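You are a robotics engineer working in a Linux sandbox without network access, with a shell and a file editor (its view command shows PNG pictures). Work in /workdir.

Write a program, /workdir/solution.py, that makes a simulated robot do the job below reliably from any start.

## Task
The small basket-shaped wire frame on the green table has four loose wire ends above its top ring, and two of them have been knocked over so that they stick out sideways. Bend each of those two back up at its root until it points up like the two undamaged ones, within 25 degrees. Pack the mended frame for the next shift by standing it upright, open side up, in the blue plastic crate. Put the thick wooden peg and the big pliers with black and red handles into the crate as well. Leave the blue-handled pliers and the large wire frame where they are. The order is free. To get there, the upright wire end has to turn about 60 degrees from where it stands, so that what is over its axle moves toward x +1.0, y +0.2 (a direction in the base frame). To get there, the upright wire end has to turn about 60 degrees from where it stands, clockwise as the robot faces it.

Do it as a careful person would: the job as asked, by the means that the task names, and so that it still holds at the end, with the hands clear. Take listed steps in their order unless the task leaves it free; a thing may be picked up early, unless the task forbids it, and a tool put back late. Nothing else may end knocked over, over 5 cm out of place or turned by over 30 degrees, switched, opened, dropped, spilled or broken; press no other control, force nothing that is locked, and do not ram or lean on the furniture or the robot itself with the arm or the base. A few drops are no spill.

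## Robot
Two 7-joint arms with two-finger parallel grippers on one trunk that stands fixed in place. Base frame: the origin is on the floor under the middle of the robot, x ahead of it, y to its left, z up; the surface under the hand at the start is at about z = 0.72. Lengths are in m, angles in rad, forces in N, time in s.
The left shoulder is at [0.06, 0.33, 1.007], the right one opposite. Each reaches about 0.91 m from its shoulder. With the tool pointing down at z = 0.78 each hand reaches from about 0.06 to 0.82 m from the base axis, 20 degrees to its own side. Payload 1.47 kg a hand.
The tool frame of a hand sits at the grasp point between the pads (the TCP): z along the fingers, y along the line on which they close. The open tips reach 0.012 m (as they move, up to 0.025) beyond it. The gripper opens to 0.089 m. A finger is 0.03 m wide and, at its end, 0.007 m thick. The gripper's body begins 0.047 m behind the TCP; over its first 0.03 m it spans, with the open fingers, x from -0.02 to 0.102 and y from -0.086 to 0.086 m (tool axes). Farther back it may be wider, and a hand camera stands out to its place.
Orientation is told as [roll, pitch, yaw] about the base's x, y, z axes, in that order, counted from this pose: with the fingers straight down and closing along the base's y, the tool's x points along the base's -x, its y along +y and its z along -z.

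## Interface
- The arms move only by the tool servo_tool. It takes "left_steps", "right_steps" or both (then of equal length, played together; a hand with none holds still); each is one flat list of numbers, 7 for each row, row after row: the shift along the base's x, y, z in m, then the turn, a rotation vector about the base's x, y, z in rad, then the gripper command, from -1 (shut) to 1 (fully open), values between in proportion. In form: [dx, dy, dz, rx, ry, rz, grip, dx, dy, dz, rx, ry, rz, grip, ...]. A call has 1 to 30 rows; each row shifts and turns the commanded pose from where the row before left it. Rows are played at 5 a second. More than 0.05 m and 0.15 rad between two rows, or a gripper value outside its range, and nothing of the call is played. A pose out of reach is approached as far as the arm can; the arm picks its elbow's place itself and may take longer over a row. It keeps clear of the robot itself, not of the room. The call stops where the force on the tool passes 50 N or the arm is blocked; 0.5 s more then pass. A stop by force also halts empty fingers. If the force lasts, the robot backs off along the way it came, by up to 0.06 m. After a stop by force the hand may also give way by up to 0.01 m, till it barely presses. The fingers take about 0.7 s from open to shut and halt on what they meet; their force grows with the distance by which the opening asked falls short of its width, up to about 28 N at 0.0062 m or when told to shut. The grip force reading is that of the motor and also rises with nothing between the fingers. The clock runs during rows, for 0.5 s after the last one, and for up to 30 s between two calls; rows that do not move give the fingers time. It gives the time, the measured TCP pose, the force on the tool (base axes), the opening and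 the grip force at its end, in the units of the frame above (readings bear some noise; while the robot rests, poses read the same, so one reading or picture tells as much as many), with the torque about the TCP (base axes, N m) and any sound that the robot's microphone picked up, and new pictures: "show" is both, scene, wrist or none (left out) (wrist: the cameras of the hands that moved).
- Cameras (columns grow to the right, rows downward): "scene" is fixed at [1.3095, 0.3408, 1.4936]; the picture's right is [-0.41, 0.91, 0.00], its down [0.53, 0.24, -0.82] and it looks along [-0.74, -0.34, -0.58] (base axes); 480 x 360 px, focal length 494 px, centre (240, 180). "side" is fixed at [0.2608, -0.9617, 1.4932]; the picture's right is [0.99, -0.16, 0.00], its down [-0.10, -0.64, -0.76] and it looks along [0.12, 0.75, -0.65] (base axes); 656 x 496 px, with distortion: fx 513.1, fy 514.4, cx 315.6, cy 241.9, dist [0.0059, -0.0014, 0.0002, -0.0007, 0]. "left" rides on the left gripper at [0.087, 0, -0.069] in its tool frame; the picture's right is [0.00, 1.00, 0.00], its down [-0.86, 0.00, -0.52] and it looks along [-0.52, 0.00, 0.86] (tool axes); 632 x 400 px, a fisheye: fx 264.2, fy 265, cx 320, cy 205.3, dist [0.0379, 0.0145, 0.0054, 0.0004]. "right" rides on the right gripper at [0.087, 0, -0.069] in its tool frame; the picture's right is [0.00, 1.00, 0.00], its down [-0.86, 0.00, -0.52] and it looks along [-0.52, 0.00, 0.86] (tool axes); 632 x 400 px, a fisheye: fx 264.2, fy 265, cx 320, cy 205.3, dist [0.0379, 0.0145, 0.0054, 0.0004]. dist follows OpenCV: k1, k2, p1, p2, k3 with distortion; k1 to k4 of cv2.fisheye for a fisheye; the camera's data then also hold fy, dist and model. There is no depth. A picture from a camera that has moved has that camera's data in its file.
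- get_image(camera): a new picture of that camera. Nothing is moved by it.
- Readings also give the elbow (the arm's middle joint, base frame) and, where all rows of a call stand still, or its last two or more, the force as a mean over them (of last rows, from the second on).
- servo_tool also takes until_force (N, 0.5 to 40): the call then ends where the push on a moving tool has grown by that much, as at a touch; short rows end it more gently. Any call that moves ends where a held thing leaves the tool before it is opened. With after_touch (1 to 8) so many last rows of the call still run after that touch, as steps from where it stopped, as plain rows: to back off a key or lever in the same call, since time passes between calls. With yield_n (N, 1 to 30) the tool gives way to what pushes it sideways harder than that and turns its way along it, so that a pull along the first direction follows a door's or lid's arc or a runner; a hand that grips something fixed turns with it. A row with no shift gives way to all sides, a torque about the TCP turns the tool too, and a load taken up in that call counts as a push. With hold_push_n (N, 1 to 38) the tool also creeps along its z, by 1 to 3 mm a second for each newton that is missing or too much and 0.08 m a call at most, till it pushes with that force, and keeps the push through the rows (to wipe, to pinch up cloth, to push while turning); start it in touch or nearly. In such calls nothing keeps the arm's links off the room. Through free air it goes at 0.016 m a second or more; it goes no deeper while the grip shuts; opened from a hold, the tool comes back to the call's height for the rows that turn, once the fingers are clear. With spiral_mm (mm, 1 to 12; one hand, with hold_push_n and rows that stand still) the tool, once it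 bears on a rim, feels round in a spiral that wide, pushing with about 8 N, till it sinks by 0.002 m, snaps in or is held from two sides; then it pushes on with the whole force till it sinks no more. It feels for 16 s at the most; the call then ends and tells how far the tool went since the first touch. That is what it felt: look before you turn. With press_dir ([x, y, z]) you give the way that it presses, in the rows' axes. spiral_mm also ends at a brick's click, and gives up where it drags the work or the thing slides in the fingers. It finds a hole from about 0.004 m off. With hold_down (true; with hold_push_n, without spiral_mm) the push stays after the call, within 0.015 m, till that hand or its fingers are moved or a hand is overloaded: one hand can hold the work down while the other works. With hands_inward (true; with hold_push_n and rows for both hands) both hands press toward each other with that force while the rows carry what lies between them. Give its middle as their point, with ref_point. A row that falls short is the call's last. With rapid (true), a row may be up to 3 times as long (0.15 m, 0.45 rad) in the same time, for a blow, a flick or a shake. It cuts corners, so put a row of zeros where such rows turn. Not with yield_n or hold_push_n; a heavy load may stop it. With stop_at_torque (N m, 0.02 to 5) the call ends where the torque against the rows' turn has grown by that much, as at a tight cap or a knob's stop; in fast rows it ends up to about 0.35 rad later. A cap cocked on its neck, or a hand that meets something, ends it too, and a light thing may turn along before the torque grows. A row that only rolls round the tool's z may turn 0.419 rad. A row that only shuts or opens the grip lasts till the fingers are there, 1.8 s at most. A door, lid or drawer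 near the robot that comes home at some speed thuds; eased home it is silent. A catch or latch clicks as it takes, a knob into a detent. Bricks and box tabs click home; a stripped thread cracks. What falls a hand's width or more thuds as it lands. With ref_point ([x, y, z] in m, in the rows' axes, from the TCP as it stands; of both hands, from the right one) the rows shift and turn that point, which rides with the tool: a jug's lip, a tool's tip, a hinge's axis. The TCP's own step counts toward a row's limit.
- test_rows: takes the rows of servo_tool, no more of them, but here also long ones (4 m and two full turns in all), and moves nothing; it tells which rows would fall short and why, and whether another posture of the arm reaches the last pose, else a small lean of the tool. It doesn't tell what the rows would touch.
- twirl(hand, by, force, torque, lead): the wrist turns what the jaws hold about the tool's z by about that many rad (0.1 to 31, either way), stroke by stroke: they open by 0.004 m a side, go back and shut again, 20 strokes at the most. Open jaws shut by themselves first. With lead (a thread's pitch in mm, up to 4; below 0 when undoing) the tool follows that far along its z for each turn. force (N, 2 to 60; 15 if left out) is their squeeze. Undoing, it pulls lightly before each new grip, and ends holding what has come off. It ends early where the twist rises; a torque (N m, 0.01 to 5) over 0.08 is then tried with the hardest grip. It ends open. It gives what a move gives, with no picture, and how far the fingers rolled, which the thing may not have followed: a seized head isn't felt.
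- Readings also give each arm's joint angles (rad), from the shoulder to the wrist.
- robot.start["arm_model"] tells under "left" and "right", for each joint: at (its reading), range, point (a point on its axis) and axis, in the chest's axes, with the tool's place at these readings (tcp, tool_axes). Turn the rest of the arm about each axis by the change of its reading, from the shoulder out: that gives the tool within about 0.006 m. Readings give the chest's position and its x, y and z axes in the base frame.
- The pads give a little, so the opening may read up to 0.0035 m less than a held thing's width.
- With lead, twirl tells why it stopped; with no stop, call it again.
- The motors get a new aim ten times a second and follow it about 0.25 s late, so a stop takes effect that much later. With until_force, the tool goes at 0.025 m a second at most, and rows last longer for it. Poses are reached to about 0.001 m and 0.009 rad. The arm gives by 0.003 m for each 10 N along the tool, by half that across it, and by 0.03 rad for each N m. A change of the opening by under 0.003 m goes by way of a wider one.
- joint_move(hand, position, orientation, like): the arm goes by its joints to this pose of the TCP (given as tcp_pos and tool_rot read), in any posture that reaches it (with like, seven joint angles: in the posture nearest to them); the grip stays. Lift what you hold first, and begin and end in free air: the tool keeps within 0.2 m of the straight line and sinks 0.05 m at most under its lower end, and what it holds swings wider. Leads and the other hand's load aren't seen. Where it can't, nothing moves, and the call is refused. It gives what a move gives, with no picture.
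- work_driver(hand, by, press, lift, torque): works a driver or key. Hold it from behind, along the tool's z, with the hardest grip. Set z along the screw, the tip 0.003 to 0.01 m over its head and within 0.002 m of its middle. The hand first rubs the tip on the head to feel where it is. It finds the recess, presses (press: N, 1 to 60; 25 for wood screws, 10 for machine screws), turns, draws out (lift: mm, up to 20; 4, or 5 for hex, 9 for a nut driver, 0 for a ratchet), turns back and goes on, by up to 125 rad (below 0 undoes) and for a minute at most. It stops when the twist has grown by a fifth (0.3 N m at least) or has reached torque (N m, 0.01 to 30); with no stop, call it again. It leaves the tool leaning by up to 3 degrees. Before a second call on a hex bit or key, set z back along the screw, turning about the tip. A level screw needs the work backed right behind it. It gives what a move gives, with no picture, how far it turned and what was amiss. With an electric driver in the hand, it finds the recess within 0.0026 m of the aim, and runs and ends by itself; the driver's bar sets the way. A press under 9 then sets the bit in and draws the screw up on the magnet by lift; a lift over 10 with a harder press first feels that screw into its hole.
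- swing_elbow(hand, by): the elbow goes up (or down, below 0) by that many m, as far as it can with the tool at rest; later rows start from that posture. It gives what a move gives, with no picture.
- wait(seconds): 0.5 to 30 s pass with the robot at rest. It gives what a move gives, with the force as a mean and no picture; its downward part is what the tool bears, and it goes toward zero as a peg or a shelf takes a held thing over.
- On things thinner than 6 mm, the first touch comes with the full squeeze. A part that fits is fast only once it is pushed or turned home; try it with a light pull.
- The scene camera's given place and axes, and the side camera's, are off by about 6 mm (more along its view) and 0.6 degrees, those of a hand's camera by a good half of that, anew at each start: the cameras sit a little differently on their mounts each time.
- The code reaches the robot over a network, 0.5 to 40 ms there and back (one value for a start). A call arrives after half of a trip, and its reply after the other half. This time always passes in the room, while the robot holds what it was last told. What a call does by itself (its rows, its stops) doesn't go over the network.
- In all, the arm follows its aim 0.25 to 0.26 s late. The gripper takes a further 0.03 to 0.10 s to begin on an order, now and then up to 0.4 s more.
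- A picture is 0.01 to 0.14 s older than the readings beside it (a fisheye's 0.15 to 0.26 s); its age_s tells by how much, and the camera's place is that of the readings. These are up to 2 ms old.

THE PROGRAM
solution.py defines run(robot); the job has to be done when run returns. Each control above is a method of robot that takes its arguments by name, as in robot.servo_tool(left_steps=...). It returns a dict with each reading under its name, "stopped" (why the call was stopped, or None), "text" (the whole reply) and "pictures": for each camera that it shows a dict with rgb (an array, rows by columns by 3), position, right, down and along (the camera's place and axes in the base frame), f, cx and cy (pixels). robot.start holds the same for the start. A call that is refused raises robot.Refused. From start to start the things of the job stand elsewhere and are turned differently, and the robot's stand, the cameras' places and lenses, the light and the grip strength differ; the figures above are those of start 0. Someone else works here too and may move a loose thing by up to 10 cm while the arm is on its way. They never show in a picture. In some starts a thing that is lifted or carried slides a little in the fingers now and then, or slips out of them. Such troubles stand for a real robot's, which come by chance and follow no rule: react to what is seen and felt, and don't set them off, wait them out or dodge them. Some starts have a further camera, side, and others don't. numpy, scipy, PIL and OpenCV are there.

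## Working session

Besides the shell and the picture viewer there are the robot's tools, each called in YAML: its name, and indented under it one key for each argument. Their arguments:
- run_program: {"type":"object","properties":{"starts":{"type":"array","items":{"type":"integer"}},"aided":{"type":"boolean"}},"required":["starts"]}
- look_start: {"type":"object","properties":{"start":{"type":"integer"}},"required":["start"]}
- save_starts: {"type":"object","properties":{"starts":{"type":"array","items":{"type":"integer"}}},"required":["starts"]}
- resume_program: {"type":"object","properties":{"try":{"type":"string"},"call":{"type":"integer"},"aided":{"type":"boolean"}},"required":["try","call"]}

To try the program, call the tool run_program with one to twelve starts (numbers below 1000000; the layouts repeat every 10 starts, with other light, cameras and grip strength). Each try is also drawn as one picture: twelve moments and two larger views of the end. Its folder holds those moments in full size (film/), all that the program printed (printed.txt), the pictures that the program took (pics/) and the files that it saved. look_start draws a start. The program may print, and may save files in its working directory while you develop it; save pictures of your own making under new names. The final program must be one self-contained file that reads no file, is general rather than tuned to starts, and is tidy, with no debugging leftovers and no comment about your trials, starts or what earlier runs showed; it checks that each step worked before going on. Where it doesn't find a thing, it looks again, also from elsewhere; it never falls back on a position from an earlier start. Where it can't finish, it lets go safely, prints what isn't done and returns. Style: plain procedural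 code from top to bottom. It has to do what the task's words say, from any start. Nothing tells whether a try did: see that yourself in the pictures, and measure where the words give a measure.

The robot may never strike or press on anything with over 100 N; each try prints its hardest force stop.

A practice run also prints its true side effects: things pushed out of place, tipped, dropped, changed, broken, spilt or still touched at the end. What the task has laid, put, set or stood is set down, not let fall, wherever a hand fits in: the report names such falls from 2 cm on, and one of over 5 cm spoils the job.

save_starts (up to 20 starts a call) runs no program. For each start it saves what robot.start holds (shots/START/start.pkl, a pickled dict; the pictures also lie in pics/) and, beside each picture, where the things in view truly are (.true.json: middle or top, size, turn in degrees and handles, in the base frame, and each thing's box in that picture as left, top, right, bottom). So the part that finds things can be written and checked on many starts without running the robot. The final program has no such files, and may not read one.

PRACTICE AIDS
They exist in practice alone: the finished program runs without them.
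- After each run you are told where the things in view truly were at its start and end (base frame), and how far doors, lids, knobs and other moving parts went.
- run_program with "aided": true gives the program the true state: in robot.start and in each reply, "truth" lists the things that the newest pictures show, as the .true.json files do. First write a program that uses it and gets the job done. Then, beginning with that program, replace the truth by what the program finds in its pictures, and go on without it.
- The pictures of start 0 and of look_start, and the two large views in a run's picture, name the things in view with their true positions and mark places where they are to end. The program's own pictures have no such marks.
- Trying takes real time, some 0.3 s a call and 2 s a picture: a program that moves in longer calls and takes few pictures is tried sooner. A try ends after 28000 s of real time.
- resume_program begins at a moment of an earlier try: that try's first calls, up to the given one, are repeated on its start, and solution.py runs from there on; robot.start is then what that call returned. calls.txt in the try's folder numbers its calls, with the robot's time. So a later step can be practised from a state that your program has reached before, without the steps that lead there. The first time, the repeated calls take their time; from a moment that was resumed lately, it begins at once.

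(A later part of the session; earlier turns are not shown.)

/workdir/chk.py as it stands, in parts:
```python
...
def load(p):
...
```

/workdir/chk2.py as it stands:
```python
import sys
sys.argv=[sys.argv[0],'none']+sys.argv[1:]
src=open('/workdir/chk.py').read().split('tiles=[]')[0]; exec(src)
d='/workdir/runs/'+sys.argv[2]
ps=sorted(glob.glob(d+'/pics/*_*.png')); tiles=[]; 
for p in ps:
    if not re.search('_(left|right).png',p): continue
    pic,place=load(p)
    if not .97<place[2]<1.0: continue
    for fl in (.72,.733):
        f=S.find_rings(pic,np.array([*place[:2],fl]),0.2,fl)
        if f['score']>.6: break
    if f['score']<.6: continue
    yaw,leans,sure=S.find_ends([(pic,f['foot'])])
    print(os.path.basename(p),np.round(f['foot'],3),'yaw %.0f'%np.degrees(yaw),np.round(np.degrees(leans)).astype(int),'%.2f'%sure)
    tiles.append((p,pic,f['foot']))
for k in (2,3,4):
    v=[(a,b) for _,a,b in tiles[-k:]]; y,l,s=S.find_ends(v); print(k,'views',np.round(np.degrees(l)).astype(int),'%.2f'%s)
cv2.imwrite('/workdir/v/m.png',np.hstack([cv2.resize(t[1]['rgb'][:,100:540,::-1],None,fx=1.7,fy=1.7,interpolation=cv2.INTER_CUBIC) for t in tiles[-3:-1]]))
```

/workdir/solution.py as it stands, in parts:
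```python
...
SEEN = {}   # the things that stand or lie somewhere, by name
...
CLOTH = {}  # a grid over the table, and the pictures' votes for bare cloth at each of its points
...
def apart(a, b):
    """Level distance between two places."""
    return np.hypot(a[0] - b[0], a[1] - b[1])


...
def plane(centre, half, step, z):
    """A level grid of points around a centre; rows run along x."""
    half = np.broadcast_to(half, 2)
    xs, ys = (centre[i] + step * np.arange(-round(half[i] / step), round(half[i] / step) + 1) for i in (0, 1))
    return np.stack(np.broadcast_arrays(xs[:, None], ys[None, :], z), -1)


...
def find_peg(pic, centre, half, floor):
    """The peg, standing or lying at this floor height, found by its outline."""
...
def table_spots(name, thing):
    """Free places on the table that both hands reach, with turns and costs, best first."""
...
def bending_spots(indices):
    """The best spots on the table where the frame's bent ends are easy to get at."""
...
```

View /workdir/runs/042_start94/film.png

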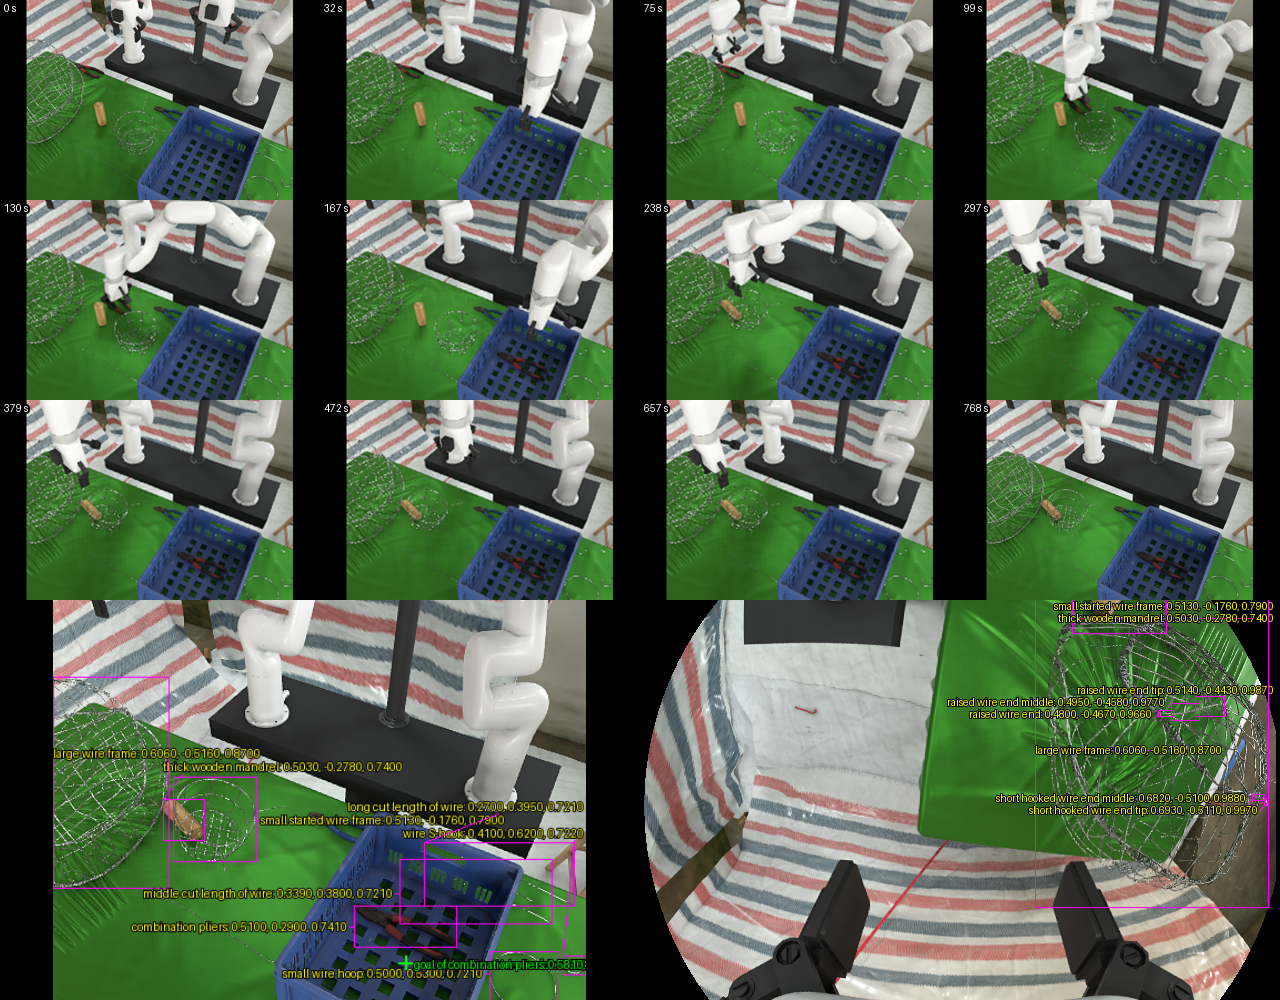

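```bash
cd /workdir; sed -n 1,260p runs/042_start94/calls.txt | awk '{printf "%s:%s:%s  ", $1,$2,substr($4,1,4)} END{print ""}'; ls runs/042_start94/pics | grep png | tr '\n' ' '; python3 chk.py 042; cat trc.py | head -40
```

```text
1:3.7:serv  2:5.4:serv  3:6.4:wait  4:6.4:get_  5:16.1:serv  6:18.3:serv  7:19.3:wait  8:19.3:get_  9:21.6:serv  10:21.7:test  11:24.8:serv  12:25.8:wait  13:25.8:get_  14:26.2:test  15:32.5:serv  16:33.5:wait  17:33.5:get_  18:33.9:test  19:35.9:serv  20:36.9:wait  21:36.9:get_  22:37.1:test  23:40.2:serv  24:41.3:wait  25:41.3:get_  26:41.7:test  27:43.0:serv  28:44.0:wait  29:44.0:get_  30:49.1:serv  31:49.2:test  32:55.4:serv  33:58.0:serv  34:59.3:serv  35:60.3:wait  36:60.3:get_  37:62.0:test  38:62.7:serv  39:68.8:serv  40:70.5:serv  41:71.8:serv  42:72.8:wait  43:72.8:get_  44:75.2:serv  45:78.1:serv  46:80.6:serv  47:81.6:wait  48:81.6:get_  49:83.0:serv  50:83.9:serv  51:85.8:serv  52:86.3:test  53:91.2:serv  54:92.3:serv  55:93.8:serv  56:99.1:serv  57:100.2:serv  58:101.3:serv  59:102.2:serv  60:103.1:serv  61:104.7:serv  62:107.0:serv  63:107.7:serv  64:108.0:test  65:112.9:serv  66:113.9:wait  67:113.9:get_  68:115.5:test  69:121.4:serv  70:122.4:wait  71:122.4:get_  72:124.7:serv  73:127.5:serv  74:130.3:serv  75:131.3:wait  76:131.3:get_  77:133.0:serv  78:134.2:serv  79:136.1:serv  80:136.2:test  81:137.9:serv  82:141.2:serv  83:147.7:serv  84:149.0:serv  85:150.0:wait  86:150.0:get_  87:158.2:serv  88:163.2:serv  89:164.1:serv  90:165.2:serv  91:166.8:serv  92:167.7:serv  93:167.9:test  94:168.8:serv  95:169.8:wait  96:169.8:get_  97:171.4:test  98:173.8:serv  99:174.9:wait  100:174.9:get_  101:177.3:serv  102:180.5:join  103:180.6:test  104:183.8:serv  105:184.8:wait  106:184.8:get_  107:190.3:test  108:193.5:serv  109:194.5:wait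  110:194.5:get_  111:195.7:serv  112:198.6:serv  113:201.3:serv  114:202.3:wait  115:202.3:get_  116:204.6:serv  117:205.5:serv  118:207.6:serv  119:207.6:test  120:210.1:serv  121:214.0:serv  122:217.0:serv  123:220.6:serv  124:222.5:serv  125:223.6:serv  126:224.5:serv  127:225.6:serv  128:225.7:test  129:226.9:serv  130:227.9:wait  131:227.9:get_  132:228.2:test  133:234.3:serv  134:236.8:serv  135:237.8:wait  136:237.8:get_  137:238.1:test  138:241.2:serv  139:242.2:wait  140:242.2:get_  141:248.1:serv  142:249.1:wait  143:249.1:get_  144:251.9:serv  145:252.9:wait  146:252.9:get_  147:255.5:serv  148:256.5:wait  149:256.5:get_  150:259.6:serv  151:260.6:wait  152:260.6:get_  153:264.7:serv  154:265.7:wait  155:265.7:get_  156:268.8:serv  157:269.8:wait  158:269.9:get_  159:273.8:serv  160:277.1:serv  161:278.1:wait  162:278.1:get_  163:279.2:serv  164:282.5:join  165:284.8:serv  166:285.8:wait  167:285.8:get_  168:288.4:serv  169:289.4:wait  170:289.4:get_  171:291.7:serv  172:292.7:wait  173:292.7:get_  174:297.4:serv  175:298.4:wait  176:298.4:get_  177:301.5:serv  178:302.5:wait  179:302.5:get_  180:305.7:serv  181:305.8:test  182:310.5:serv  183:311.5:wait  184:311.5:get_  185:311.7:test  186:318.6:serv  187:321.1:serv  188:322.1:wait  189:322.1:get_  190:322.3:test  191:325.4:serv  192:326.4:wait  193:326.4:get_  194:332.5:serv  195:333.5:wait  196:333.5:get_  197:336.2:serv  198:337.2:wait  199:337.2:get_  200:339.7:serv  201:340.7:wait  202:340.7:get_  203:343.1:serv  204:344.1:wait  205:344.1:get_  206:348.3:serv  207:349.3:wait  208:349.3:get_  209:352.3:serv  210:353.4:wait  211:353.4:get_  212:356.5:serv  213:360.6:serv  214:361.6:wait  215:361.6:get_  216:365.1:serv  217:366.1:wait  218:366.1:get_  219:369.4:serv  220:370.4:wait  221:370.4:get_  222:373.5:serv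  223:374.5:wait  224:374.5:get_  225:379.1:serv  226:380.2:wait  227:380.2:get_  228:383.2:serv  229:384.2:wait  230:384.2:get_  231:388.1:serv  232:388.3:test  233:393.0:serv  234:394.0:wait  235:394.0:get_  236:394.3:test  237:399.0:serv  238:400.0:wait  239:400.0:get_  240:400.2:test  241:401.3:serv  242:402.3:wait  243:402.3:get_  244:402.6:test  245:404.1:serv  246:405.1:wait  247:405.1:get_  248:405.5:test  249:406.9:serv  250:407.9:wait  251:407.9:get_  252:408.3:test  253:409.0:serv  254:410.0:wait  255:410.0:get_  256:410.4:test  257:413.1:serv  258:414.1:wait  259:414.1:get_  260:415.8:test  
000_left.png 000_right.png 000_scene.png 000_side.png 005_left.png 010_right.png 016_left.png 021_left.png 025_left.png 030_left.png 034_left.png 043_right.png 052_right.png 059_right.png 083_left.png 088_left.png 094_left.png 106_left.png 118_left.png 122_left.png 129_left.png 134_left.png 140_left.png 158_left.png 164_left.png 168_left.png 171_left.png 175_left.png 178_left.png 181_left.png 185_left.png 188_left.png 192_right.png 198_right.png 201_right.png 204_right.png 208_right.png 211_right.png 216_left.png 222_left.png 226_left.png 229_left.png 233_left.png 236_left.png 239_left.png 242_left.png 245_left.png 250_right.png 253_right.png 256_right.png 259_right.png 263_right.png 266_right.png 271_left.png 276_left.png 280_left.png 284_left.png 288_left.png 292_left.png 296_left.png 300_left.png 305_left.png 310_left.png 314_left.png 318_left.png 321_left.png 324_left.png 327_left.png 330_left.png 333_left.png 338_right.png 341_right.png 344_right.png 347_right.png 350_right.png 353_right.png 359_left.png 366_left.png 370_left.png 374_left.png 377_left.png 380_left.png 383_left.png 386_left.png 389_left.png 394_right.png 397_right.png 400_right.png 403_right.png 406_right.png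 409_right.png 415_left.png 420_left.png 424_left.png 427_left.png 430_left.png 433_left.png 437_left.png 440_left.png 443_left.png 447_right.png 450_right.png 453_right.png 456_right.png 460_right.png 463_right.png 468_left.png 472_left.png 476_left.png 480_left.png 484_left.png 488_left.png 493_left.png 498_left.png 502_left.png 505_left.png 508_left.png 511_left.png 514_left.png 518_left.png 521_left.png 525_right.png 528_right.png 531_right.png 534_right.png 537_right.png 540_right.png 042_start90 frame [0.751 0.258 0.731] leans [2 4 2 4] sure 0.11
042_start91 frame [0.754 0.358 0.73 ] leans [ 4 -1  4  4] sure 0.15
042_start92 frame [0.707 0.302 0.733] leans [2 1 1 4] sure 0.25
042_start93 frame [0.653 0.306 0.727] leans [-6  3  3  4] sure 0.22
042_start94 frame [0.571 0.235 0.722] leans [-36  47   1   6] sure 0.04
042_start95 frame [0.799 0.25  0.727] leans [3 2 4 4] sure 0.18
042_start96 frame [0.647 0.37  0.733] leans [-3  5  6  4] sure 0.20
042_start97 frame [0.702 0.313 0.734] leans [  4  -8 -20   1] sure 0.07
042_start98 frame [0.653 0.307 0.732] leans [-5  4  3  4] sure 0.17
042_start99 frame [0.701 0.31  0.733] leans [-6  0  2  0] sure 0.22
import sys
sys.argv=[sys.argv[0],'none']+sys.argv[1:]
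exec(open('/workdir/chk.py').read().split('tiles=[]')[0])
d='/workdir/runs/'+sys.argv[2]; c=np.array([float(x) for x in sys.argv[3:6]]); a,b=int(sys.argv[6]),int(sys.argv[7])
S.SEEN['crate']={'at':np.array([c[0],c[1],.72]),'yaw':np.radians(c[2])}
for p in sorted(glob.glob(d+'/pics/*_left.png')):
    n=int(os.path.basename(p)[:3])
    if not a<=n<=b: continue
    pic,place=load(p); s=f"{n} tcp {np.round(place,3)}"
    if S.in_crate(place):
        s+=f" uv {np.round(S.crate_place(place),3)} yaw {np.degrees(np.arctan2(-pic['right'][1],-pic['right'][0]))-90:.0f}"
        for name in ('peg','pliers'):
            t=S.FINDERS[name](pic,S.SEEN['crate']['at'],0.16,.733)
            if t['score']>.6: s+=f" | {name} {np.round(S.crate_place(t['at']),3)} sc {t['score']:.2f}"+(f" yaw {np.degrees(t['yaw']):.0f} spr {np.degrees(t['spread']):.0f} maxu {S.crate_place(S.outline(name,t))[:,0].max():.3f}" if name=='pliers' else '')
    print(s)
```

```bash
cd /workdir && python3 - <<'E'
import cv2, numpy as np, json
d='runs/042_start94/pics/'
names=['025_left','030_left','034_left','094_left','118_left','122_left','129_left','134_left','140_left','158_left','164_left','168_left']
T=[]
for n in names:
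    im=cv2.imread(d+n+'.png'); j=json.load(open(d+n+'.json'))
    print(n, np.round(j['position'],3), np.round(j['along'],2))
    cv2.putText(im,n,(5,20),0,0.7,(0,255,255),2); T.append(im)
cv2.imwrite('v/m.png',np.vstack([np.hstack(T[i:i+3]) for i in range(0,12,3)]))
E
```

```text
025_left [0.612 0.116 1.049] [-0.26 -0.44 -0.86]
030_left [ 0.655 -0.072  1.049] [-0.44  0.27 -0.85]
034_left [ 0.565 -0.192  1.05 ] [-0.45  0.26 -0.86]
094_left [ 0.429 -0.119  0.809] [-0.18 -0.48 -0.86]
118_left [0.519 0.38  1.049] [-0.   -0.51 -0.86]
122_left [0.61  0.117 1.05 ] [-0.27 -0.44 -0.86]
129_left [ 0.655 -0.072  1.049] [-0.45  0.26 -0.86]
134_left [ 0.414 -0.026  0.966] [ 0.37  0.38 -0.85]
140_left [ 0.415 -0.025  0.875] [ 0.37  0.38 -0.85]
158_left [ 0.373 -0.156  1.05 ] [ 0.52 -0.01 -0.85]
164_left [ 0.534 -0.044  1.049] [-0.02 -0.52 -0.86]
168_left [ 0.605 -0.116  1.049] [-0.52  0.01 -0.86]
```

View /workdir/v/m.png

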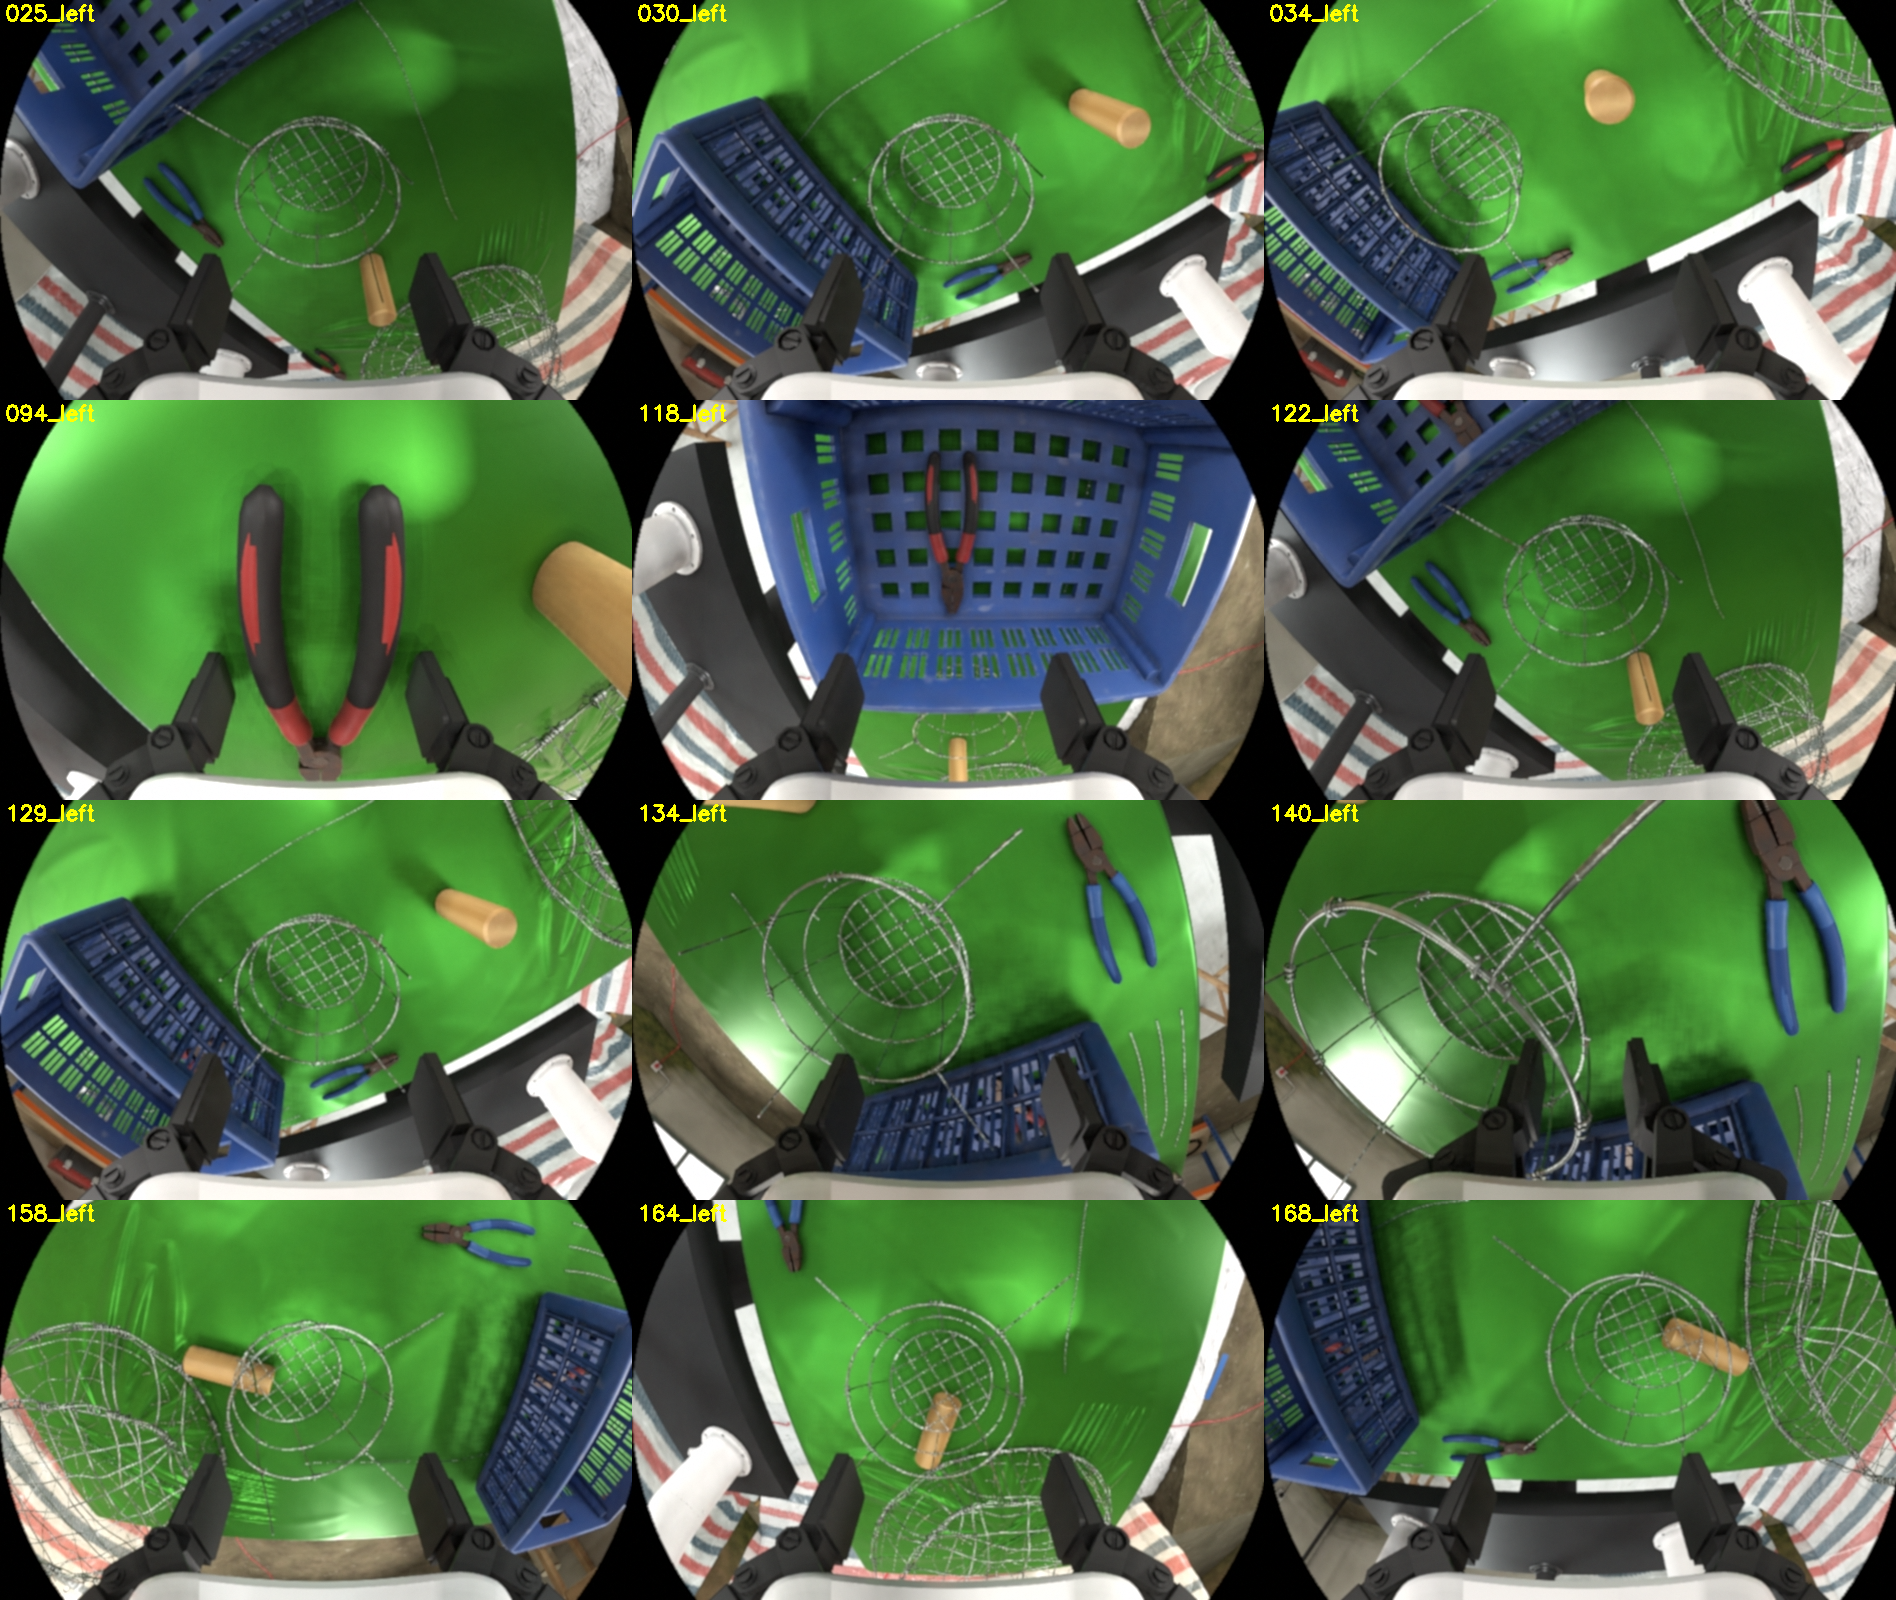

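```bash
cd /workdir && sed -n 1,25p chk.py; grep -n "def find_peg" -A52 solution.py; grep -n "^def gap" -B75 -A50 solution.py
```

```text
"""chk.py RUNPREFIX : measure the wire ends in the last pictures of each try, and draw a montage"""
import sys, glob, json, re, os
import numpy as np, cv2
sys.path.insert(0,'/workdir')
import importlib.util
spec=importlib.util.spec_from_file_location('S','/workdir/bak/solution_final_a.py'); S=importlib.util.module_from_spec(spec); spec.loader.exec_module(S)
def load(p):
    j=json.load(open(p[:-4]+'.json')); j=j.get('camera',j) if isinstance(j.get('camera'),dict) else j
    pic={k:(np.array(v) if isinstance(v,list) else v) for k,v in j.items()}
    pic['rgb']=cv2.imread(p)[...,::-1].copy()
    # tool frame from camera frame
    C=np.array([[0,1,0],[-0.86,0,-0.52],[-0.52,0,0.86]]); C/=np.linalg.norm(C,axis=1,keepdims=True)
    axes=np.array([pic['right'],pic['down'],pic['along']]).T@C
    place=pic['position']-axes@np.array([0.087,0,-0.069])
    return S.prepare(pic,place,axes,0.089),place
tiles=[]
for d in sorted(glob.glob('/workdir/runs/'+sys.argv[1]+'_start*'),key=lambda s:int(s.split('start')[-1])):
    ps=sorted(glob.glob(d+'/pics/*_left.png'))[-2:]
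    views=[]
    for p in ps:
        pic,place=load(p)
        f=S.find_rings(pic,np.array([*place[:2],.733]),0.15,.733); views.append((pic,f['foot']))
    yaw,leans,sure=S.find_ends(views)
    print(os.path.basename(d),'frame',np.round(views[0][1],3),'leans',np.round(np.degrees(leans)).astype(int),'sure %.2f'%sure)
    pic,foot=views[-1]; im=pic['rgb'][...,::-1].copy(); k=2
361:def find_peg(pic, centre, half, floor):
362-    """The peg, standing or lying at this floor height, found by its outline."""
363-    mask = cv2.morphologyEx((pic["wood"] > 0.5).astype(np.uint8), cv2.MORPH_CLOSE, np.ones((5, 5), np.uint8))
364-    count, labels, stats, middles = cv2.connectedComponentsWithStats(
365-        cv2.morphologyEx(mask, cv2.MORPH_OPEN, np.ones((5, 5), np.uint8)))
366-    ground, best = np.maximum(pic["green"], pic["blue"]), {"score": 0}
367-    for i in range(1, count):
368-        guess = on_level(pic, middles[i], floor + 0.04)
369-        left, _, width, _, area = stats[i]
370-        cut_off = left == 0 or left + width == mask.shape[1]
371-        if area < 100 or cut_off or np.any(np.abs(guess[:2] - centre[:2]) > np.add(half, 0.04)):
372-            continue
373-        blob = (labels == i).astype(np.uint8)
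374-        band = (cv2.dilate(blob, np.ones((13, 13))) > cv2.dilate(blob, np.ones((5, 5)))) & (pic["valid"] > 0)
375-        if ground[band].sum() < 0.25 * band.sum():
376-            continue
377-        hull = cv2.convexHull(cv2.findNonZero(blob)).astype(np.float32)
378-        area = cv2.contourArea(hull)
379-
380-        def overlap(v):
381-            model = project(pic, peg_points(np.array([v[0], v[1], floor]), *v[2:]))
382-            model = cv2.convexHull(model.astype(np.float32))
383-            shared = cv2.intersectConvexConvex(model, hull)[0]
384-            return shared / (area + cv2.contourArea(model) - shared)
385-
386-        middle = cv2.minAreaRect(hull)[0]
387-        standing = on_level(pic, middle, floor + PEG_H / 2)[:2]
388-        lying = max(((*on_level(pic, middle, floor + PEG_R)[:2], yaw) for yaw in circle(24)[:12]), key=overlap)
389-        for start in (standing, lying):
390-            fit, score = climb(overlap, start, [0.005, 0.005, 0.15][:len(start)])
391-            if score > best["score"]:
392-                best = {"at": np.array([fit[0], fit[1], floor]), "yaw": fit[2] if len(fit) > 2 else 0.0,
393-                        "standing": len(fit) == 2, "score": score}
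394-    return best
395-
396-
397-def find_crate(pic, near=None):
398-    """The crate, from its outline; near is where it was seen before, if only that is to be checked."""
399-    mask = cv2.morphologyEx((pic["blue"] > 0.5).astype(np.uint8), cv2.MORPH_CLOSE, np.ones((5, 5), np.uint8))
400-    disc = cv2.getStructuringElement(cv2.MORPH_ELLIPSE, (11, 11))
401-    mask = cv2.morphologyEx(ndimage.binary_fill_holes(mask).astype(np.uint8), cv2.MORPH_OPEN, disc)
402-    contours = cv2.findContours(mask, cv2.RETR_EXTERNAL, cv2.CHAIN_APPROX_NONE)[0]
403-    if not contours:
404-        return {"score": 0}
405-    areas = [cv2.contourArea(contour) for contour in contours]
406-    pieces = [piece for piece, area in zip(contours, areas) if area >= 0.08 * max(areas)]   # a load may cut it up
407-    filled = cv2.fillConvexPoly(np.zeros_like(mask), cv2.convexHull(np.vstack(pieces)), 1)
408-    pixels = np.argwhere(pic["valid"][::3, ::3] > 0)[:, ::-1] * 3
409-    inside, d = filled[pixels[:, 1], pixels[:, 0]] > 0, rays(pic, pixels.astype(float))
410-    if inside.sum() < 300:
411-        return {"score": 0}
412-    size = np.array([*CRATE_HALF, CRATE_H / 2])
413-
412-    size = np.array([*CRATE_HALF, CRATE_H / 2])
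413-
414-    def overlap(v):
415-        axes = turned(v[2] * UP)
416-        eye, way = (pic["position"] - (v[0], v[1], TABLE + CRATE_H / 2)) @ axes, d @ axes + 1e-9
417-        first, second = (-size - eye) / way, (size - eye) / way
418-        hit = ramp(np.maximum(first, second).min(1) - np.minimum(first, second).max(1), -0.004, 0.004)
419-        shared = hit[inside].sum()
420-        return shared / (hit.sum() + inside.sum() - shared)
421-
422-    if near:
423-        return dict(near, score=overlap([*near["at"][:2], near["yaw"]]))
424-    x, y, _ = on_level(pic, pixels[inside].mean(0), TABLE + 0.13)
425-    fit = max((climb(overlap, (x, y, yaw), [0.03, 0.03, 0.2]) for yaw in (0, np.pi / 2)), key=lambda f: f[1])[0]
426-    fit, score = climb(overlap, fit, [0.004, 0.004, 0.02])
427-    return {"at": np.array([fit[0], fit[1], TABLE]), "yaw": wrap(2 * fit[2]) / 2, "score": score}
428-
429-
430-def find_big_frame(pic):
431-    """The large frame, taken as a ball full of wires."""
432-    density = cv2.GaussianBlur(ramp(pic["ridge"], 0.03, 0.1) * (1 - pic["blue"]), (0, 0), 5)
433-    pixels = np.argwhere(pic["valid"][::6, ::6] > 0)[:, ::-1] * 6
434-    wires, d = np.minimum(density[pixels[:, 1], pixels[:, 0]], 0.3) - 0.15, rays(pic, pixels.astype(float))
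435-
436-    def filled(v):
437-        way = np.array([v[0], v[1], TABLE + BIG_H / 2]) - pic["position"]
438-        miss = np.sqrt(np.maximum(way @ way - np.maximum(d @ way, 0) ** 2, 0))
439-        inside, band = ramp(miss, 0.205, 0.185), ramp(miss, 0.26, 0.24)
440-        return (wires @ inside / (inside.sum() + 50) - wires @ (band - inside) / ((band - inside).sum() + 50)) / 0.3
441-
442-    start = max(plane((0.65, -0.4), (0.25, 0.4), 0.04, 0).reshape(-1, 3)[:, :2], key=filled)
443-    (x, y), score = climb(filled, start, [0.02, 0.02])
444-    return {"at": np.array([x, y, TABLE]), "score": score}
445-
446-
447-# ---------------------------------------------------------------- room around the things
448-
449-def pliers_rods(pliers):
450-    """Both handles and the head, as rods (one end, other end, radius)."""
451-    ends = [[-0.096, 0.024], [0.02, 0.017], [-0.096, -0.024], [0.02, -0.017], [0.02, 0], [0.095, 0]]
452-    ends = laid(opened(ends, pliers["spread"]), pliers["at"] + 0.009 * UP, pliers["yaw"])
453-    return [(a, b, 0.011) for a, b in ends.reshape(3, 2, 3)]
454-
455-
456-def end_rods(frame):
457-    azimuths = frame["yaw"] + circle(4)
458-    roots = frame["at"] + RING_R * heading(azimuths) + RING_H * UP
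459-    return [(a, b, 0.002) for a, b in zip(roots, roots + END_LENGTH * end_direction(azimuths, frame["leans"]))]
460-
461-
462-def outline(name, thing):
463-    """Points all over the outside of a thing."""
464-    if name == "peg":
465-        rims = peg_points(thing["at"], None if thing["standing"] else thing["yaw"]).reshape(2, -1, 3)
466-        return np.linspace(*rims, 5).reshape(-1, 3)
467-    if name == "pliers":
468-        offsets = laid([[0.01, 0], [-0.01, 0], [0, 0.01], [0, -0.01]], -0.009 * UP, thing["yaw"])
469-        return np.vstack([np.linspace(a, b, 5) + offset for a, b, _ in pliers_rods(thing) for offset in offsets])
470-    return np.vstack([thing["at"] + r * heading(circle(24)) + h * UP for r, h in RINGS]
471-                     + [np.linspace(a, b, 5) for a, b, _ in end_rods(thing)])
472-
473-
474-def crate_place(point):
475-    """A place along and across the crate, from its middle."""
476-    return ((point - SEEN["crate"]["at"]) @ turned(SEEN["crate"]["yaw"] * UP))[..., :2]
477-
478-
479-def in_crate(point):
480-    return "crate" in SEEN and bool(np.all(np.abs(crate_place(point)) < CRATE_HALF - CRATE_WALL / 2))
481-
482-
483-def seen_in_crate(name):
484-    return name in SEEN and in_crate(SEEN[name]["at"])
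485-
486-
487:def gap(points, skip=()):
488-    """Distance of each point from the nearest thing seen, below zero inside it.
489-
490-    skip names things to leave out, or parts of the small frame: its "basket", or a wire end by its number.
491-    """
492-    columns, rods = [], []
493-    for name, thing in SEEN.items():
494-        if name in skip:
495-            continue
496-        d = points - thing["at"]
497-        radius, height = np.hypot(d[..., 0], d[..., 1]), d[..., 2]
498-        if name == "crate":
499-            wall = np.abs(crate_place(points)) - CRATE_HALF + CRATE_WALL / 2
500-            wall = np.linalg.norm(np.maximum(wall, 0), axis=-1) - np.minimum(wall.max(-1), 0)
501-            columns.append((wall - CRATE_WALL / 2, height - CRATE_H))
502-        elif name == "big frame":
503-            columns.append((radius - BIG_R, height - BIG_H))
504-        elif name == "frame":
505-            rods += [rod for i, rod in enumerate(end_rods(thing)) if i not in skip]
506-            if "basket" not in skip:
507-                columns.append((radius - RING_R - 0.002, height - RING_H - 0.002))
508-        elif name == "pliers":
509-            rods += pliers_rods(thing)
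510-        elif thing["standing"]:
511-            columns.append((radius - PEG_R, height - PEG_H))
512-        else:
513-            rods.append((*laid([[-0.05, 0], [0.05, 0]], thing["at"] + PEG_R * UP, thing["yaw"]), PEG_R))
514-    least = np.ones(points.shape[:-1])
515-    for beside, above in columns:
516-        outside = np.hypot(np.maximum(beside, 0), np.maximum(above, 0))
517-        least = np.minimum(least, outside + np.minimum(np.maximum(beside, above), 0))
518-    for a, b, radius in rods:
519-        part = np.clip((points - a) @ (b - a) / ((b - a) @ (b - a)), 0, 1)
520-        least = np.minimum(least, np.linalg.norm(points - a - part[..., None] * (b - a), axis=-1) - radius)
521-    return least
522-
523-
524-def hand_points(opening, first=0):
525-    """Points on the outside of the hand's boxes, from the given box on, in the tool frame."""
526-    points = []
527-    for low, high in hand_boxes(opening)[first:]:
528-        counts = np.minimum(np.ceil((high - low) / 0.015).astype(int) + 1, 7)
529-        grid = np.stack(np.meshgrid(*map(np.linspace, low, high, counts)), -1).reshape(-1, 3)
530-        points.append(grid[np.any((grid == low) | (grid == high), -1)])
531-    return np.vstack(points)
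532-
533-
534-def load_points(hand):
535-    """Points of the thing that a hand holds, in its tool frame."""
536-    if hand not in HELD:
537-        return np.zeros((0, 3))
```

```bash
cd /workdir && cat > t94.py <<'E'
import sys
sys.argv=[sys.argv[0],'none']+sys.argv[1:]
exec(open('/workdir/chk.py').read().split('tiles=[]')[0].replace('bak/solution_final_a.py','solution.py'))
d='/workdir/runs/042_start94/pics/'
for n in ['005_left','010_right','025_left','030_left','034_left','043_right','083_left','088_left','122_left','129_left']:
    pic,place=load(d+n+'.png')
    t=S.find_peg(pic,S.MIDDLE,S.EXTENT,.72)
    print(n,np.round(place,3),{k:(np.round(v,3) if not isinstance(v,bool) else v) for k,v in t.items()})
E
python3 t94.py; sed -n 537,590p solution.py
```

```text
005_left [0.5  0.   1.12] {'at': array([ 0.531, -0.193,  0.72 ]), 'yaw': np.float64(0.0), 'standing': True, 'score': np.float64(0.879)}
010_right [ 0.42 -0.42  1.15] {'at': array([ 0.53, -0.2 ,  0.72]), 'yaw': np.float64(0.0), 'standing': True, 'score': np.float64(0.841)}
025_left [0.568 0.041 0.98 ] {'at': array([ 0.529, -0.195,  0.72 ]), 'yaw': np.float64(0.0), 'standing': True, 'score': np.float64(0.913)}
030_left [ 0.581 -0.027  0.981] {'at': array([ 0.529, -0.192,  0.72 ]), 'yaw': np.float64(0.0), 'standing': True, 'score': np.float64(0.88)}
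034_left [ 0.489 -0.148  0.981] {'at': array([ 0.529, -0.194,  0.72 ]), 'yaw': np.float64(0.0), 'standing': True, 'score': np.float64(0.896)}
043_right [ 0.277 -0.496  0.98 ] {'at': array([ 0.565, -0.161,  0.72 ]), 'yaw': np.float64(0.824), 'standing': False, 'score': np.float64(0.698)}
083_left [ 0.389 -0.221  0.98 ] {'at': array([ 0.529, -0.192,  0.72 ]), 'yaw': np.float64(0.0), 'standing': True, 'score': np.float64(0.862)}
088_left [ 0.398 -0.198  0.83 ] {'score': np.int64(0)}
122_left [0.565 0.042 0.981] {'at': array([ 0.53 , -0.194,  0.72 ]), 'yaw': np.float64(0.0), 'standing': True, 'score': np.float64(0.927)}
129_left [ 0.58  -0.028  0.981] {'at': array([ 0.529, -0.193,  0.72 ]), 'yaw': np.float64(0.0), 'standing': True, 'score': np.float64(0.877)}
        return np.zeros((0, 3))
    name, thing, pose, _ = HELD[hand]
    points = outline(name, thing)
    if "droop" in thing:
        points = np.vstack([points, points - thing["droop"] * UP])
    return (points - pose[:3]) @ axes_of(pose)


def clearance(poses, points, skip=()):
    """For each pose, the least gap between the things seen and some points of the tool frame."""
    poses = np.atleast_2d(poses)
    return gap(poses[:, None, :3] + points @ np.swapaxes(axes_of(poses), 1, 2), skip).min(1)


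def keeps_clear(poses, ends, points, wanted):
    """Whether poses keep so far from each thing; less will do near an end of the way that is closer to it."""
    for name in SEEN:
        others = set(SEEN) - {name}
        near = [clearance(end, points, others) - 0.004 + 0.2 * apart(poses.T, end) for end in ends]
        if np.any(clearance(poses, points, others) < np.minimum(np.min(near, 0), wanted)):
            return False
    return True


# ---------------------------------------------------------------- poses
# A pose is [x, y, z, yaw, tilt about x, tilt about y]. The yaw is not wrapped: the wrist has end stops.

def make_pose(at, yaw, lean=0.0, toward=0.0):
    """The hand points down, but for its back, which leans toward an azimuth."""
    return np.array([*at, yaw, *(lean * heading(toward + np.pi / 2))[:2]])


def axes_of(pose):
    tilt = np.concatenate([pose[..., 4:], np.zeros_like(pose[..., :1])], -1)
    return turned(tilt) @ turned(pose[..., 3:4] * UP) @ DOWN_POSE


def shifted(pose, by):
    return pose + np.array([*by, 0, 0, 0])


def backed(pose, by):
    """The pose drawn back along its fingers."""
    return shifted(pose, -by * axes_of(pose)[:, 2])


def poses_of(places, axes):
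    """The poses that have these places and tool axes, in turn."""
    tilts = np.cross(UP, -axes[:, :, 2])
    sines = np.linalg.norm(tilts, axis=1, keepdims=True)
    tilts *= np.arctan2(sines, -axes[:, 2:, 2]) / (sines + 1e-12)
    x, y, _ = -(turned(-tilts) @ axes)[:, :, 0].T
    return np.column_stack([places, np.unwrap(np.arctan2(y, x)), tilts[:, :2]])
```

```bash
cd /workdir && cat > t94b.py <<'E'
import sys
sys.argv=[sys.argv[0],'none']+sys.argv[1:]
exec(open('/workdir/chk.py').read().split('tiles=[]')[0].replace('bak/solution_final_a.py','solution.py'))
T=.72
S.CLOTH["grid"] = S.plane(S.MIDDLE, S.EXTENT, S.CELL, T); g=S.CLOTH["grid"]
S.CLOTH["votes"] = np.where((g[...,0]>.23)&(g[...,0]<.9)&(np.hypot(g[...,0]-.319,(g[...,1]-.05)/2.5)>.04),1.,-1.)
S.SEEN.update({"crate":{"at":np.array([.581,.309,T]),"yaw":0.},"big frame":{"at":np.array([.606,-.516,T])},
 "peg":{"at":np.array([.529,-.194,T]),"yaw":0.,"standing":True},
 "frame":{"at":np.array([.54,0,T]),"yaw":np.radians(0.),"leans":np.radians([3.5,63,63,3.5])}})
sp=S.table_spots("frame",S.SEEN["frame"])
on=[(i,np.round(a,3),round(c,4)) for i,(a,t,c) in enumerate(sp) if S.apart(a,S.SEEN["peg"]["at"])<.07]
print(len(sp),"spots;",len(on),"of them over the peg; best",on[:2],"overall best",sp[0])
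print([ (np.round(a,2),round(np.degrees(t))) for a,t,c in S.bending_spots([1,2])])
E
python3 t94b.py; python3 chk2.py 042_start97; python3 trc.py 042_start93 0.581 0.309 0 100 400
```

```text
2862 spots; 138 of them over the peg; best [(742, array([ 0.53, -0.2 ,  0.72]), np.float64(0.0236)), (743, array([ 0.53, -0.2 ,  0.72]), np.float64(0.0236))] overall best (array([ 0.59, -0.02,  0.72]), np.float64(2.094395102393195), np.float64(0.0010770329614269018))
026_left.png [ 0.57  -0.015  0.721] yaw 6 [ 4 64 66  4] 0.27
031_left.png [ 0.564 -0.022  0.721] yaw 6 [ 5 66 65  4] 0.11
039_right.png [ 0.563 -0.022  0.721] yaw 63 [-24 -24 -22 -24] 0.00
119_left.png [ 0.568 -0.023  0.72 ] yaw 34 [-24  35  30 -13] 0.00
204_left.png [ 0.57  -0.015  0.721] yaw 5 [ 4 62 64  5] 0.10
209_left.png [ 0.564 -0.021  0.721] yaw 6 [ 4 67 64  4] 0.16
235_left.png [ 0.548 -0.079  0.721] yaw 66 [ 4 64 69  2] 0.31
240_left.png [ 0.545 -0.084  0.721] yaw 66 [ 4 64 65  4] 0.41
258_left.png [ 0.544 -0.088  0.721] yaw 66 [ 4 64 -1  4] 0.09
264_left.png [ 0.547 -0.083  0.722] yaw 66 [ 4 64  0  2] 0.44
288_left.png [ 0.543 -0.086  0.721] yaw 66 [4 2 0 4] 0.01
294_left.png [ 0.545 -0.081  0.721] yaw 66 [4 2 1 4] 0.09
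298_left.png [ 0.545 -0.081  0.721] yaw 66 [4 2 1 4] 0.17
303_left.png [ 0.542 -0.086  0.721] yaw 66 [5 2 2 4] 0.12
334_left.png [0.701 0.304 0.734] yaw 45 [-1  2 -8  6] 0.10
338_left.png [0.702 0.313 0.734] yaw 44 [ 4 -4  2  1] 0.27
404_left.png [0.706 0.307 0.736] yaw 43 [-24   6   2 -24] 0.00
412_left.png [0.702 0.313 0.734] yaw 44 [ 2 -9  3  3] 0.15
416_left.png [0.701 0.304 0.734] yaw 26 [  3  14 -20   4] 0.08
2 views [-4  2  2  4] 0.26
3 views [-3  4  2  4] 0.21
4 views [-3  4  2  3] 0.21
107 tcp [ 0.384 -0.217  0.98 ]
112 tcp [ 0.349 -0.26   0.98 ]
119 tcp [ 0.353 -0.286  0.835]
125 tcp [ 0.347 -0.277  0.745]
137 tcp [0.525 0.301 0.99 ] uv [-0.056 -0.008] yaw -70 | pliers [-0.071  0.098] sc 0.62 yaw 153 spr 0 maxu 0.035
148 tcp [0.488 0.313 0.98 ] uv [-0.093  0.004] yaw -60 | pliers [-0.086  0.005] sc 0.83 yaw 94 spr 20 maxu -0.022
153 tcp [ 0.584 -0.022  0.981]
157 tcp [ 0.518 -0.04   0.979]
162 tcp [ 0.498 -0.072  0.896]
167 tcp [ 0.5   -0.071  0.807]
184 tcp [ 0.361 -0.179  0.98 ]
190 tcp [ 0.415 -0.138  0.979]
216 tcp [ 0.359 -0.18   0.981]
224 tcp [ 0.415 -0.135  0.98 ]
228 tcp [ 0.536 -0.048  0.879]
232 tcp [ 0.505 -0.106  0.839]
242 tcp [ 0.417 -0.136  0.981]
247 tcp [ 0.36  -0.181  0.98 ]
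252 tcp [ 0.362 -0.182  0.98 ]
257 tcp [ 0.415 -0.137  0.98 ]
262 tcp [ 0.418 -0.102  0.898]
268 tcp [ 0.419 -0.103  0.806]
278 tcp [0.57  0.306 1.026] uv [-0.011 -0.003] yaw 90 | pliers [-0.091  0.01 ] sc 0.87 yaw 94 spr 20 maxu -0.026
288 tcp [0.651 0.356 0.979] uv [0.07  0.047] yaw -270 | pliers [-0.09   0.011] sc 0.86 yaw 93 spr 20 maxu -0.026
293 tcp [0.702 0.304 0.981] uv [ 0.121 -0.005] yaw -2 | pliers [-0.083  0.01 ] sc 0.75 yaw 94 spr 19 maxu -0.018
297 tcp [0.652 0.258 0.981] uv [ 0.071 -0.051] yaw -92 | pliers [-0.085  0.004] sc 0.81 yaw 94 spr 19 maxu -0.020
301 tcp [ 0.495 -0.136  0.98 ]
306 tcp [ 0.564 -0.214  0.904]
319 tcp [0.491 0.216 1.062] uv [-0.09  -0.093] yaw 90
330 tcp [0.491 0.217 0.98 ] uv [-0.09  -0.092] yaw -270 | peg [-0.1   -0.106] sc 0.88 | pliers [-0.094  0.007] sc 0.71 yaw 94 spr 20 maxu -0.028
334 tcp [0.495 0.315 0.981] uv [-0.086  0.006] yaw -270 | peg [-0.101 -0.109] sc 0.87 | pliers [-0.094  0.01 ] sc 0.87 yaw 94 spr 20 maxu -0.028
338 tcp [0.481 0.204 0.979] uv [-0.1   -0.105] yaw -270 | peg [-0.101 -0.106] sc 0.88 | pliers [-0.094  0.007] sc 0.65 yaw 94 spr 20 maxu -0.029
342 tcp [0.656 0.355 0.979] uv [0.075 0.046] yaw 88 | pliers [-0.09  0.01] sc 0.85 yaw 93 spr 20 maxu -0.026
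346 tcp [0.704 0.302 0.981] uv [ 0.123 -0.007] yaw -3 | peg [-0.133 -0.12 ] sc 0.84 | pliers [-0.083  0.009] sc 0.74 yaw 94 spr 20 maxu -0.017Traceback (most recent call last):
  File "/workdir/t94b.py", line 13, in <module>
    print([ (np.round(a,2),round(np.degrees(t))) for a,t,c in S.bending_spots([1,2])])
                                                              ~~~~~~~~~~~~~~~^^^^^^^
  File "/workdir/solution.py", line 1254, in bending_spots
    if len(spots) < 12 and easy_to_bend(indices, room, spare):
                           ~~~~~~~~~~~~^^^^^^^^^^^^^^^^^^^^^^
  File "/workdir/solution.py", line 1243, in easy_to_bend
    return all(any(plan["room"] > room and plan["spare"] > spare for hand in hands() for plan in stroke_plans(hand, i))
               for i in indices)
  File "/workdir/solution.py", line 1243, in <genexpr>
    return all(any(plan["room"] > room and plan["spare"] > spare for hand in hands() for plan in stroke_plans(hand, i))
               ~~~^^^^^^^^^^^^^^^^^^^^^^^^^^^^^^^^^^^^^^^^^^^^^^^^^^^^^^^^^^^^^^^^^^^^^^^^^^^^^^^^^^^^^^^^^^^^^^^^^^^^^
  File "/workdir/solution.py", line 1243, in <genexpr>
    return all(any(plan["room"] > room and plan["spare"] > spare for hand in hands() for plan in stroke_plans(hand, i))
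                                                                                                 ~~~~~~~~~~~~^^^^^^^^^
  File "/workdir/solution.py", line 1238, in stroke_plans
    return ranked(hand, options, hand_points(0.036, first=2), (index,), wanted=0.02)
  File "/workdir/solution.py", line 648, in ranked
    plans, yaw = [], pose_now(hand)[3]
                     ~~~~~~~~^^^^^^
  File "/workdir/solution.py", line 593, in pose_now
    axes = Rotation.from_euler("xyz", NOW[hand + "_tool_rot"]).as_matrix() @ DOWN_POSE
                                      ~~~^^^^^^^^^^^^^^^^^^^^
KeyError: 'left_tool_rot'
```

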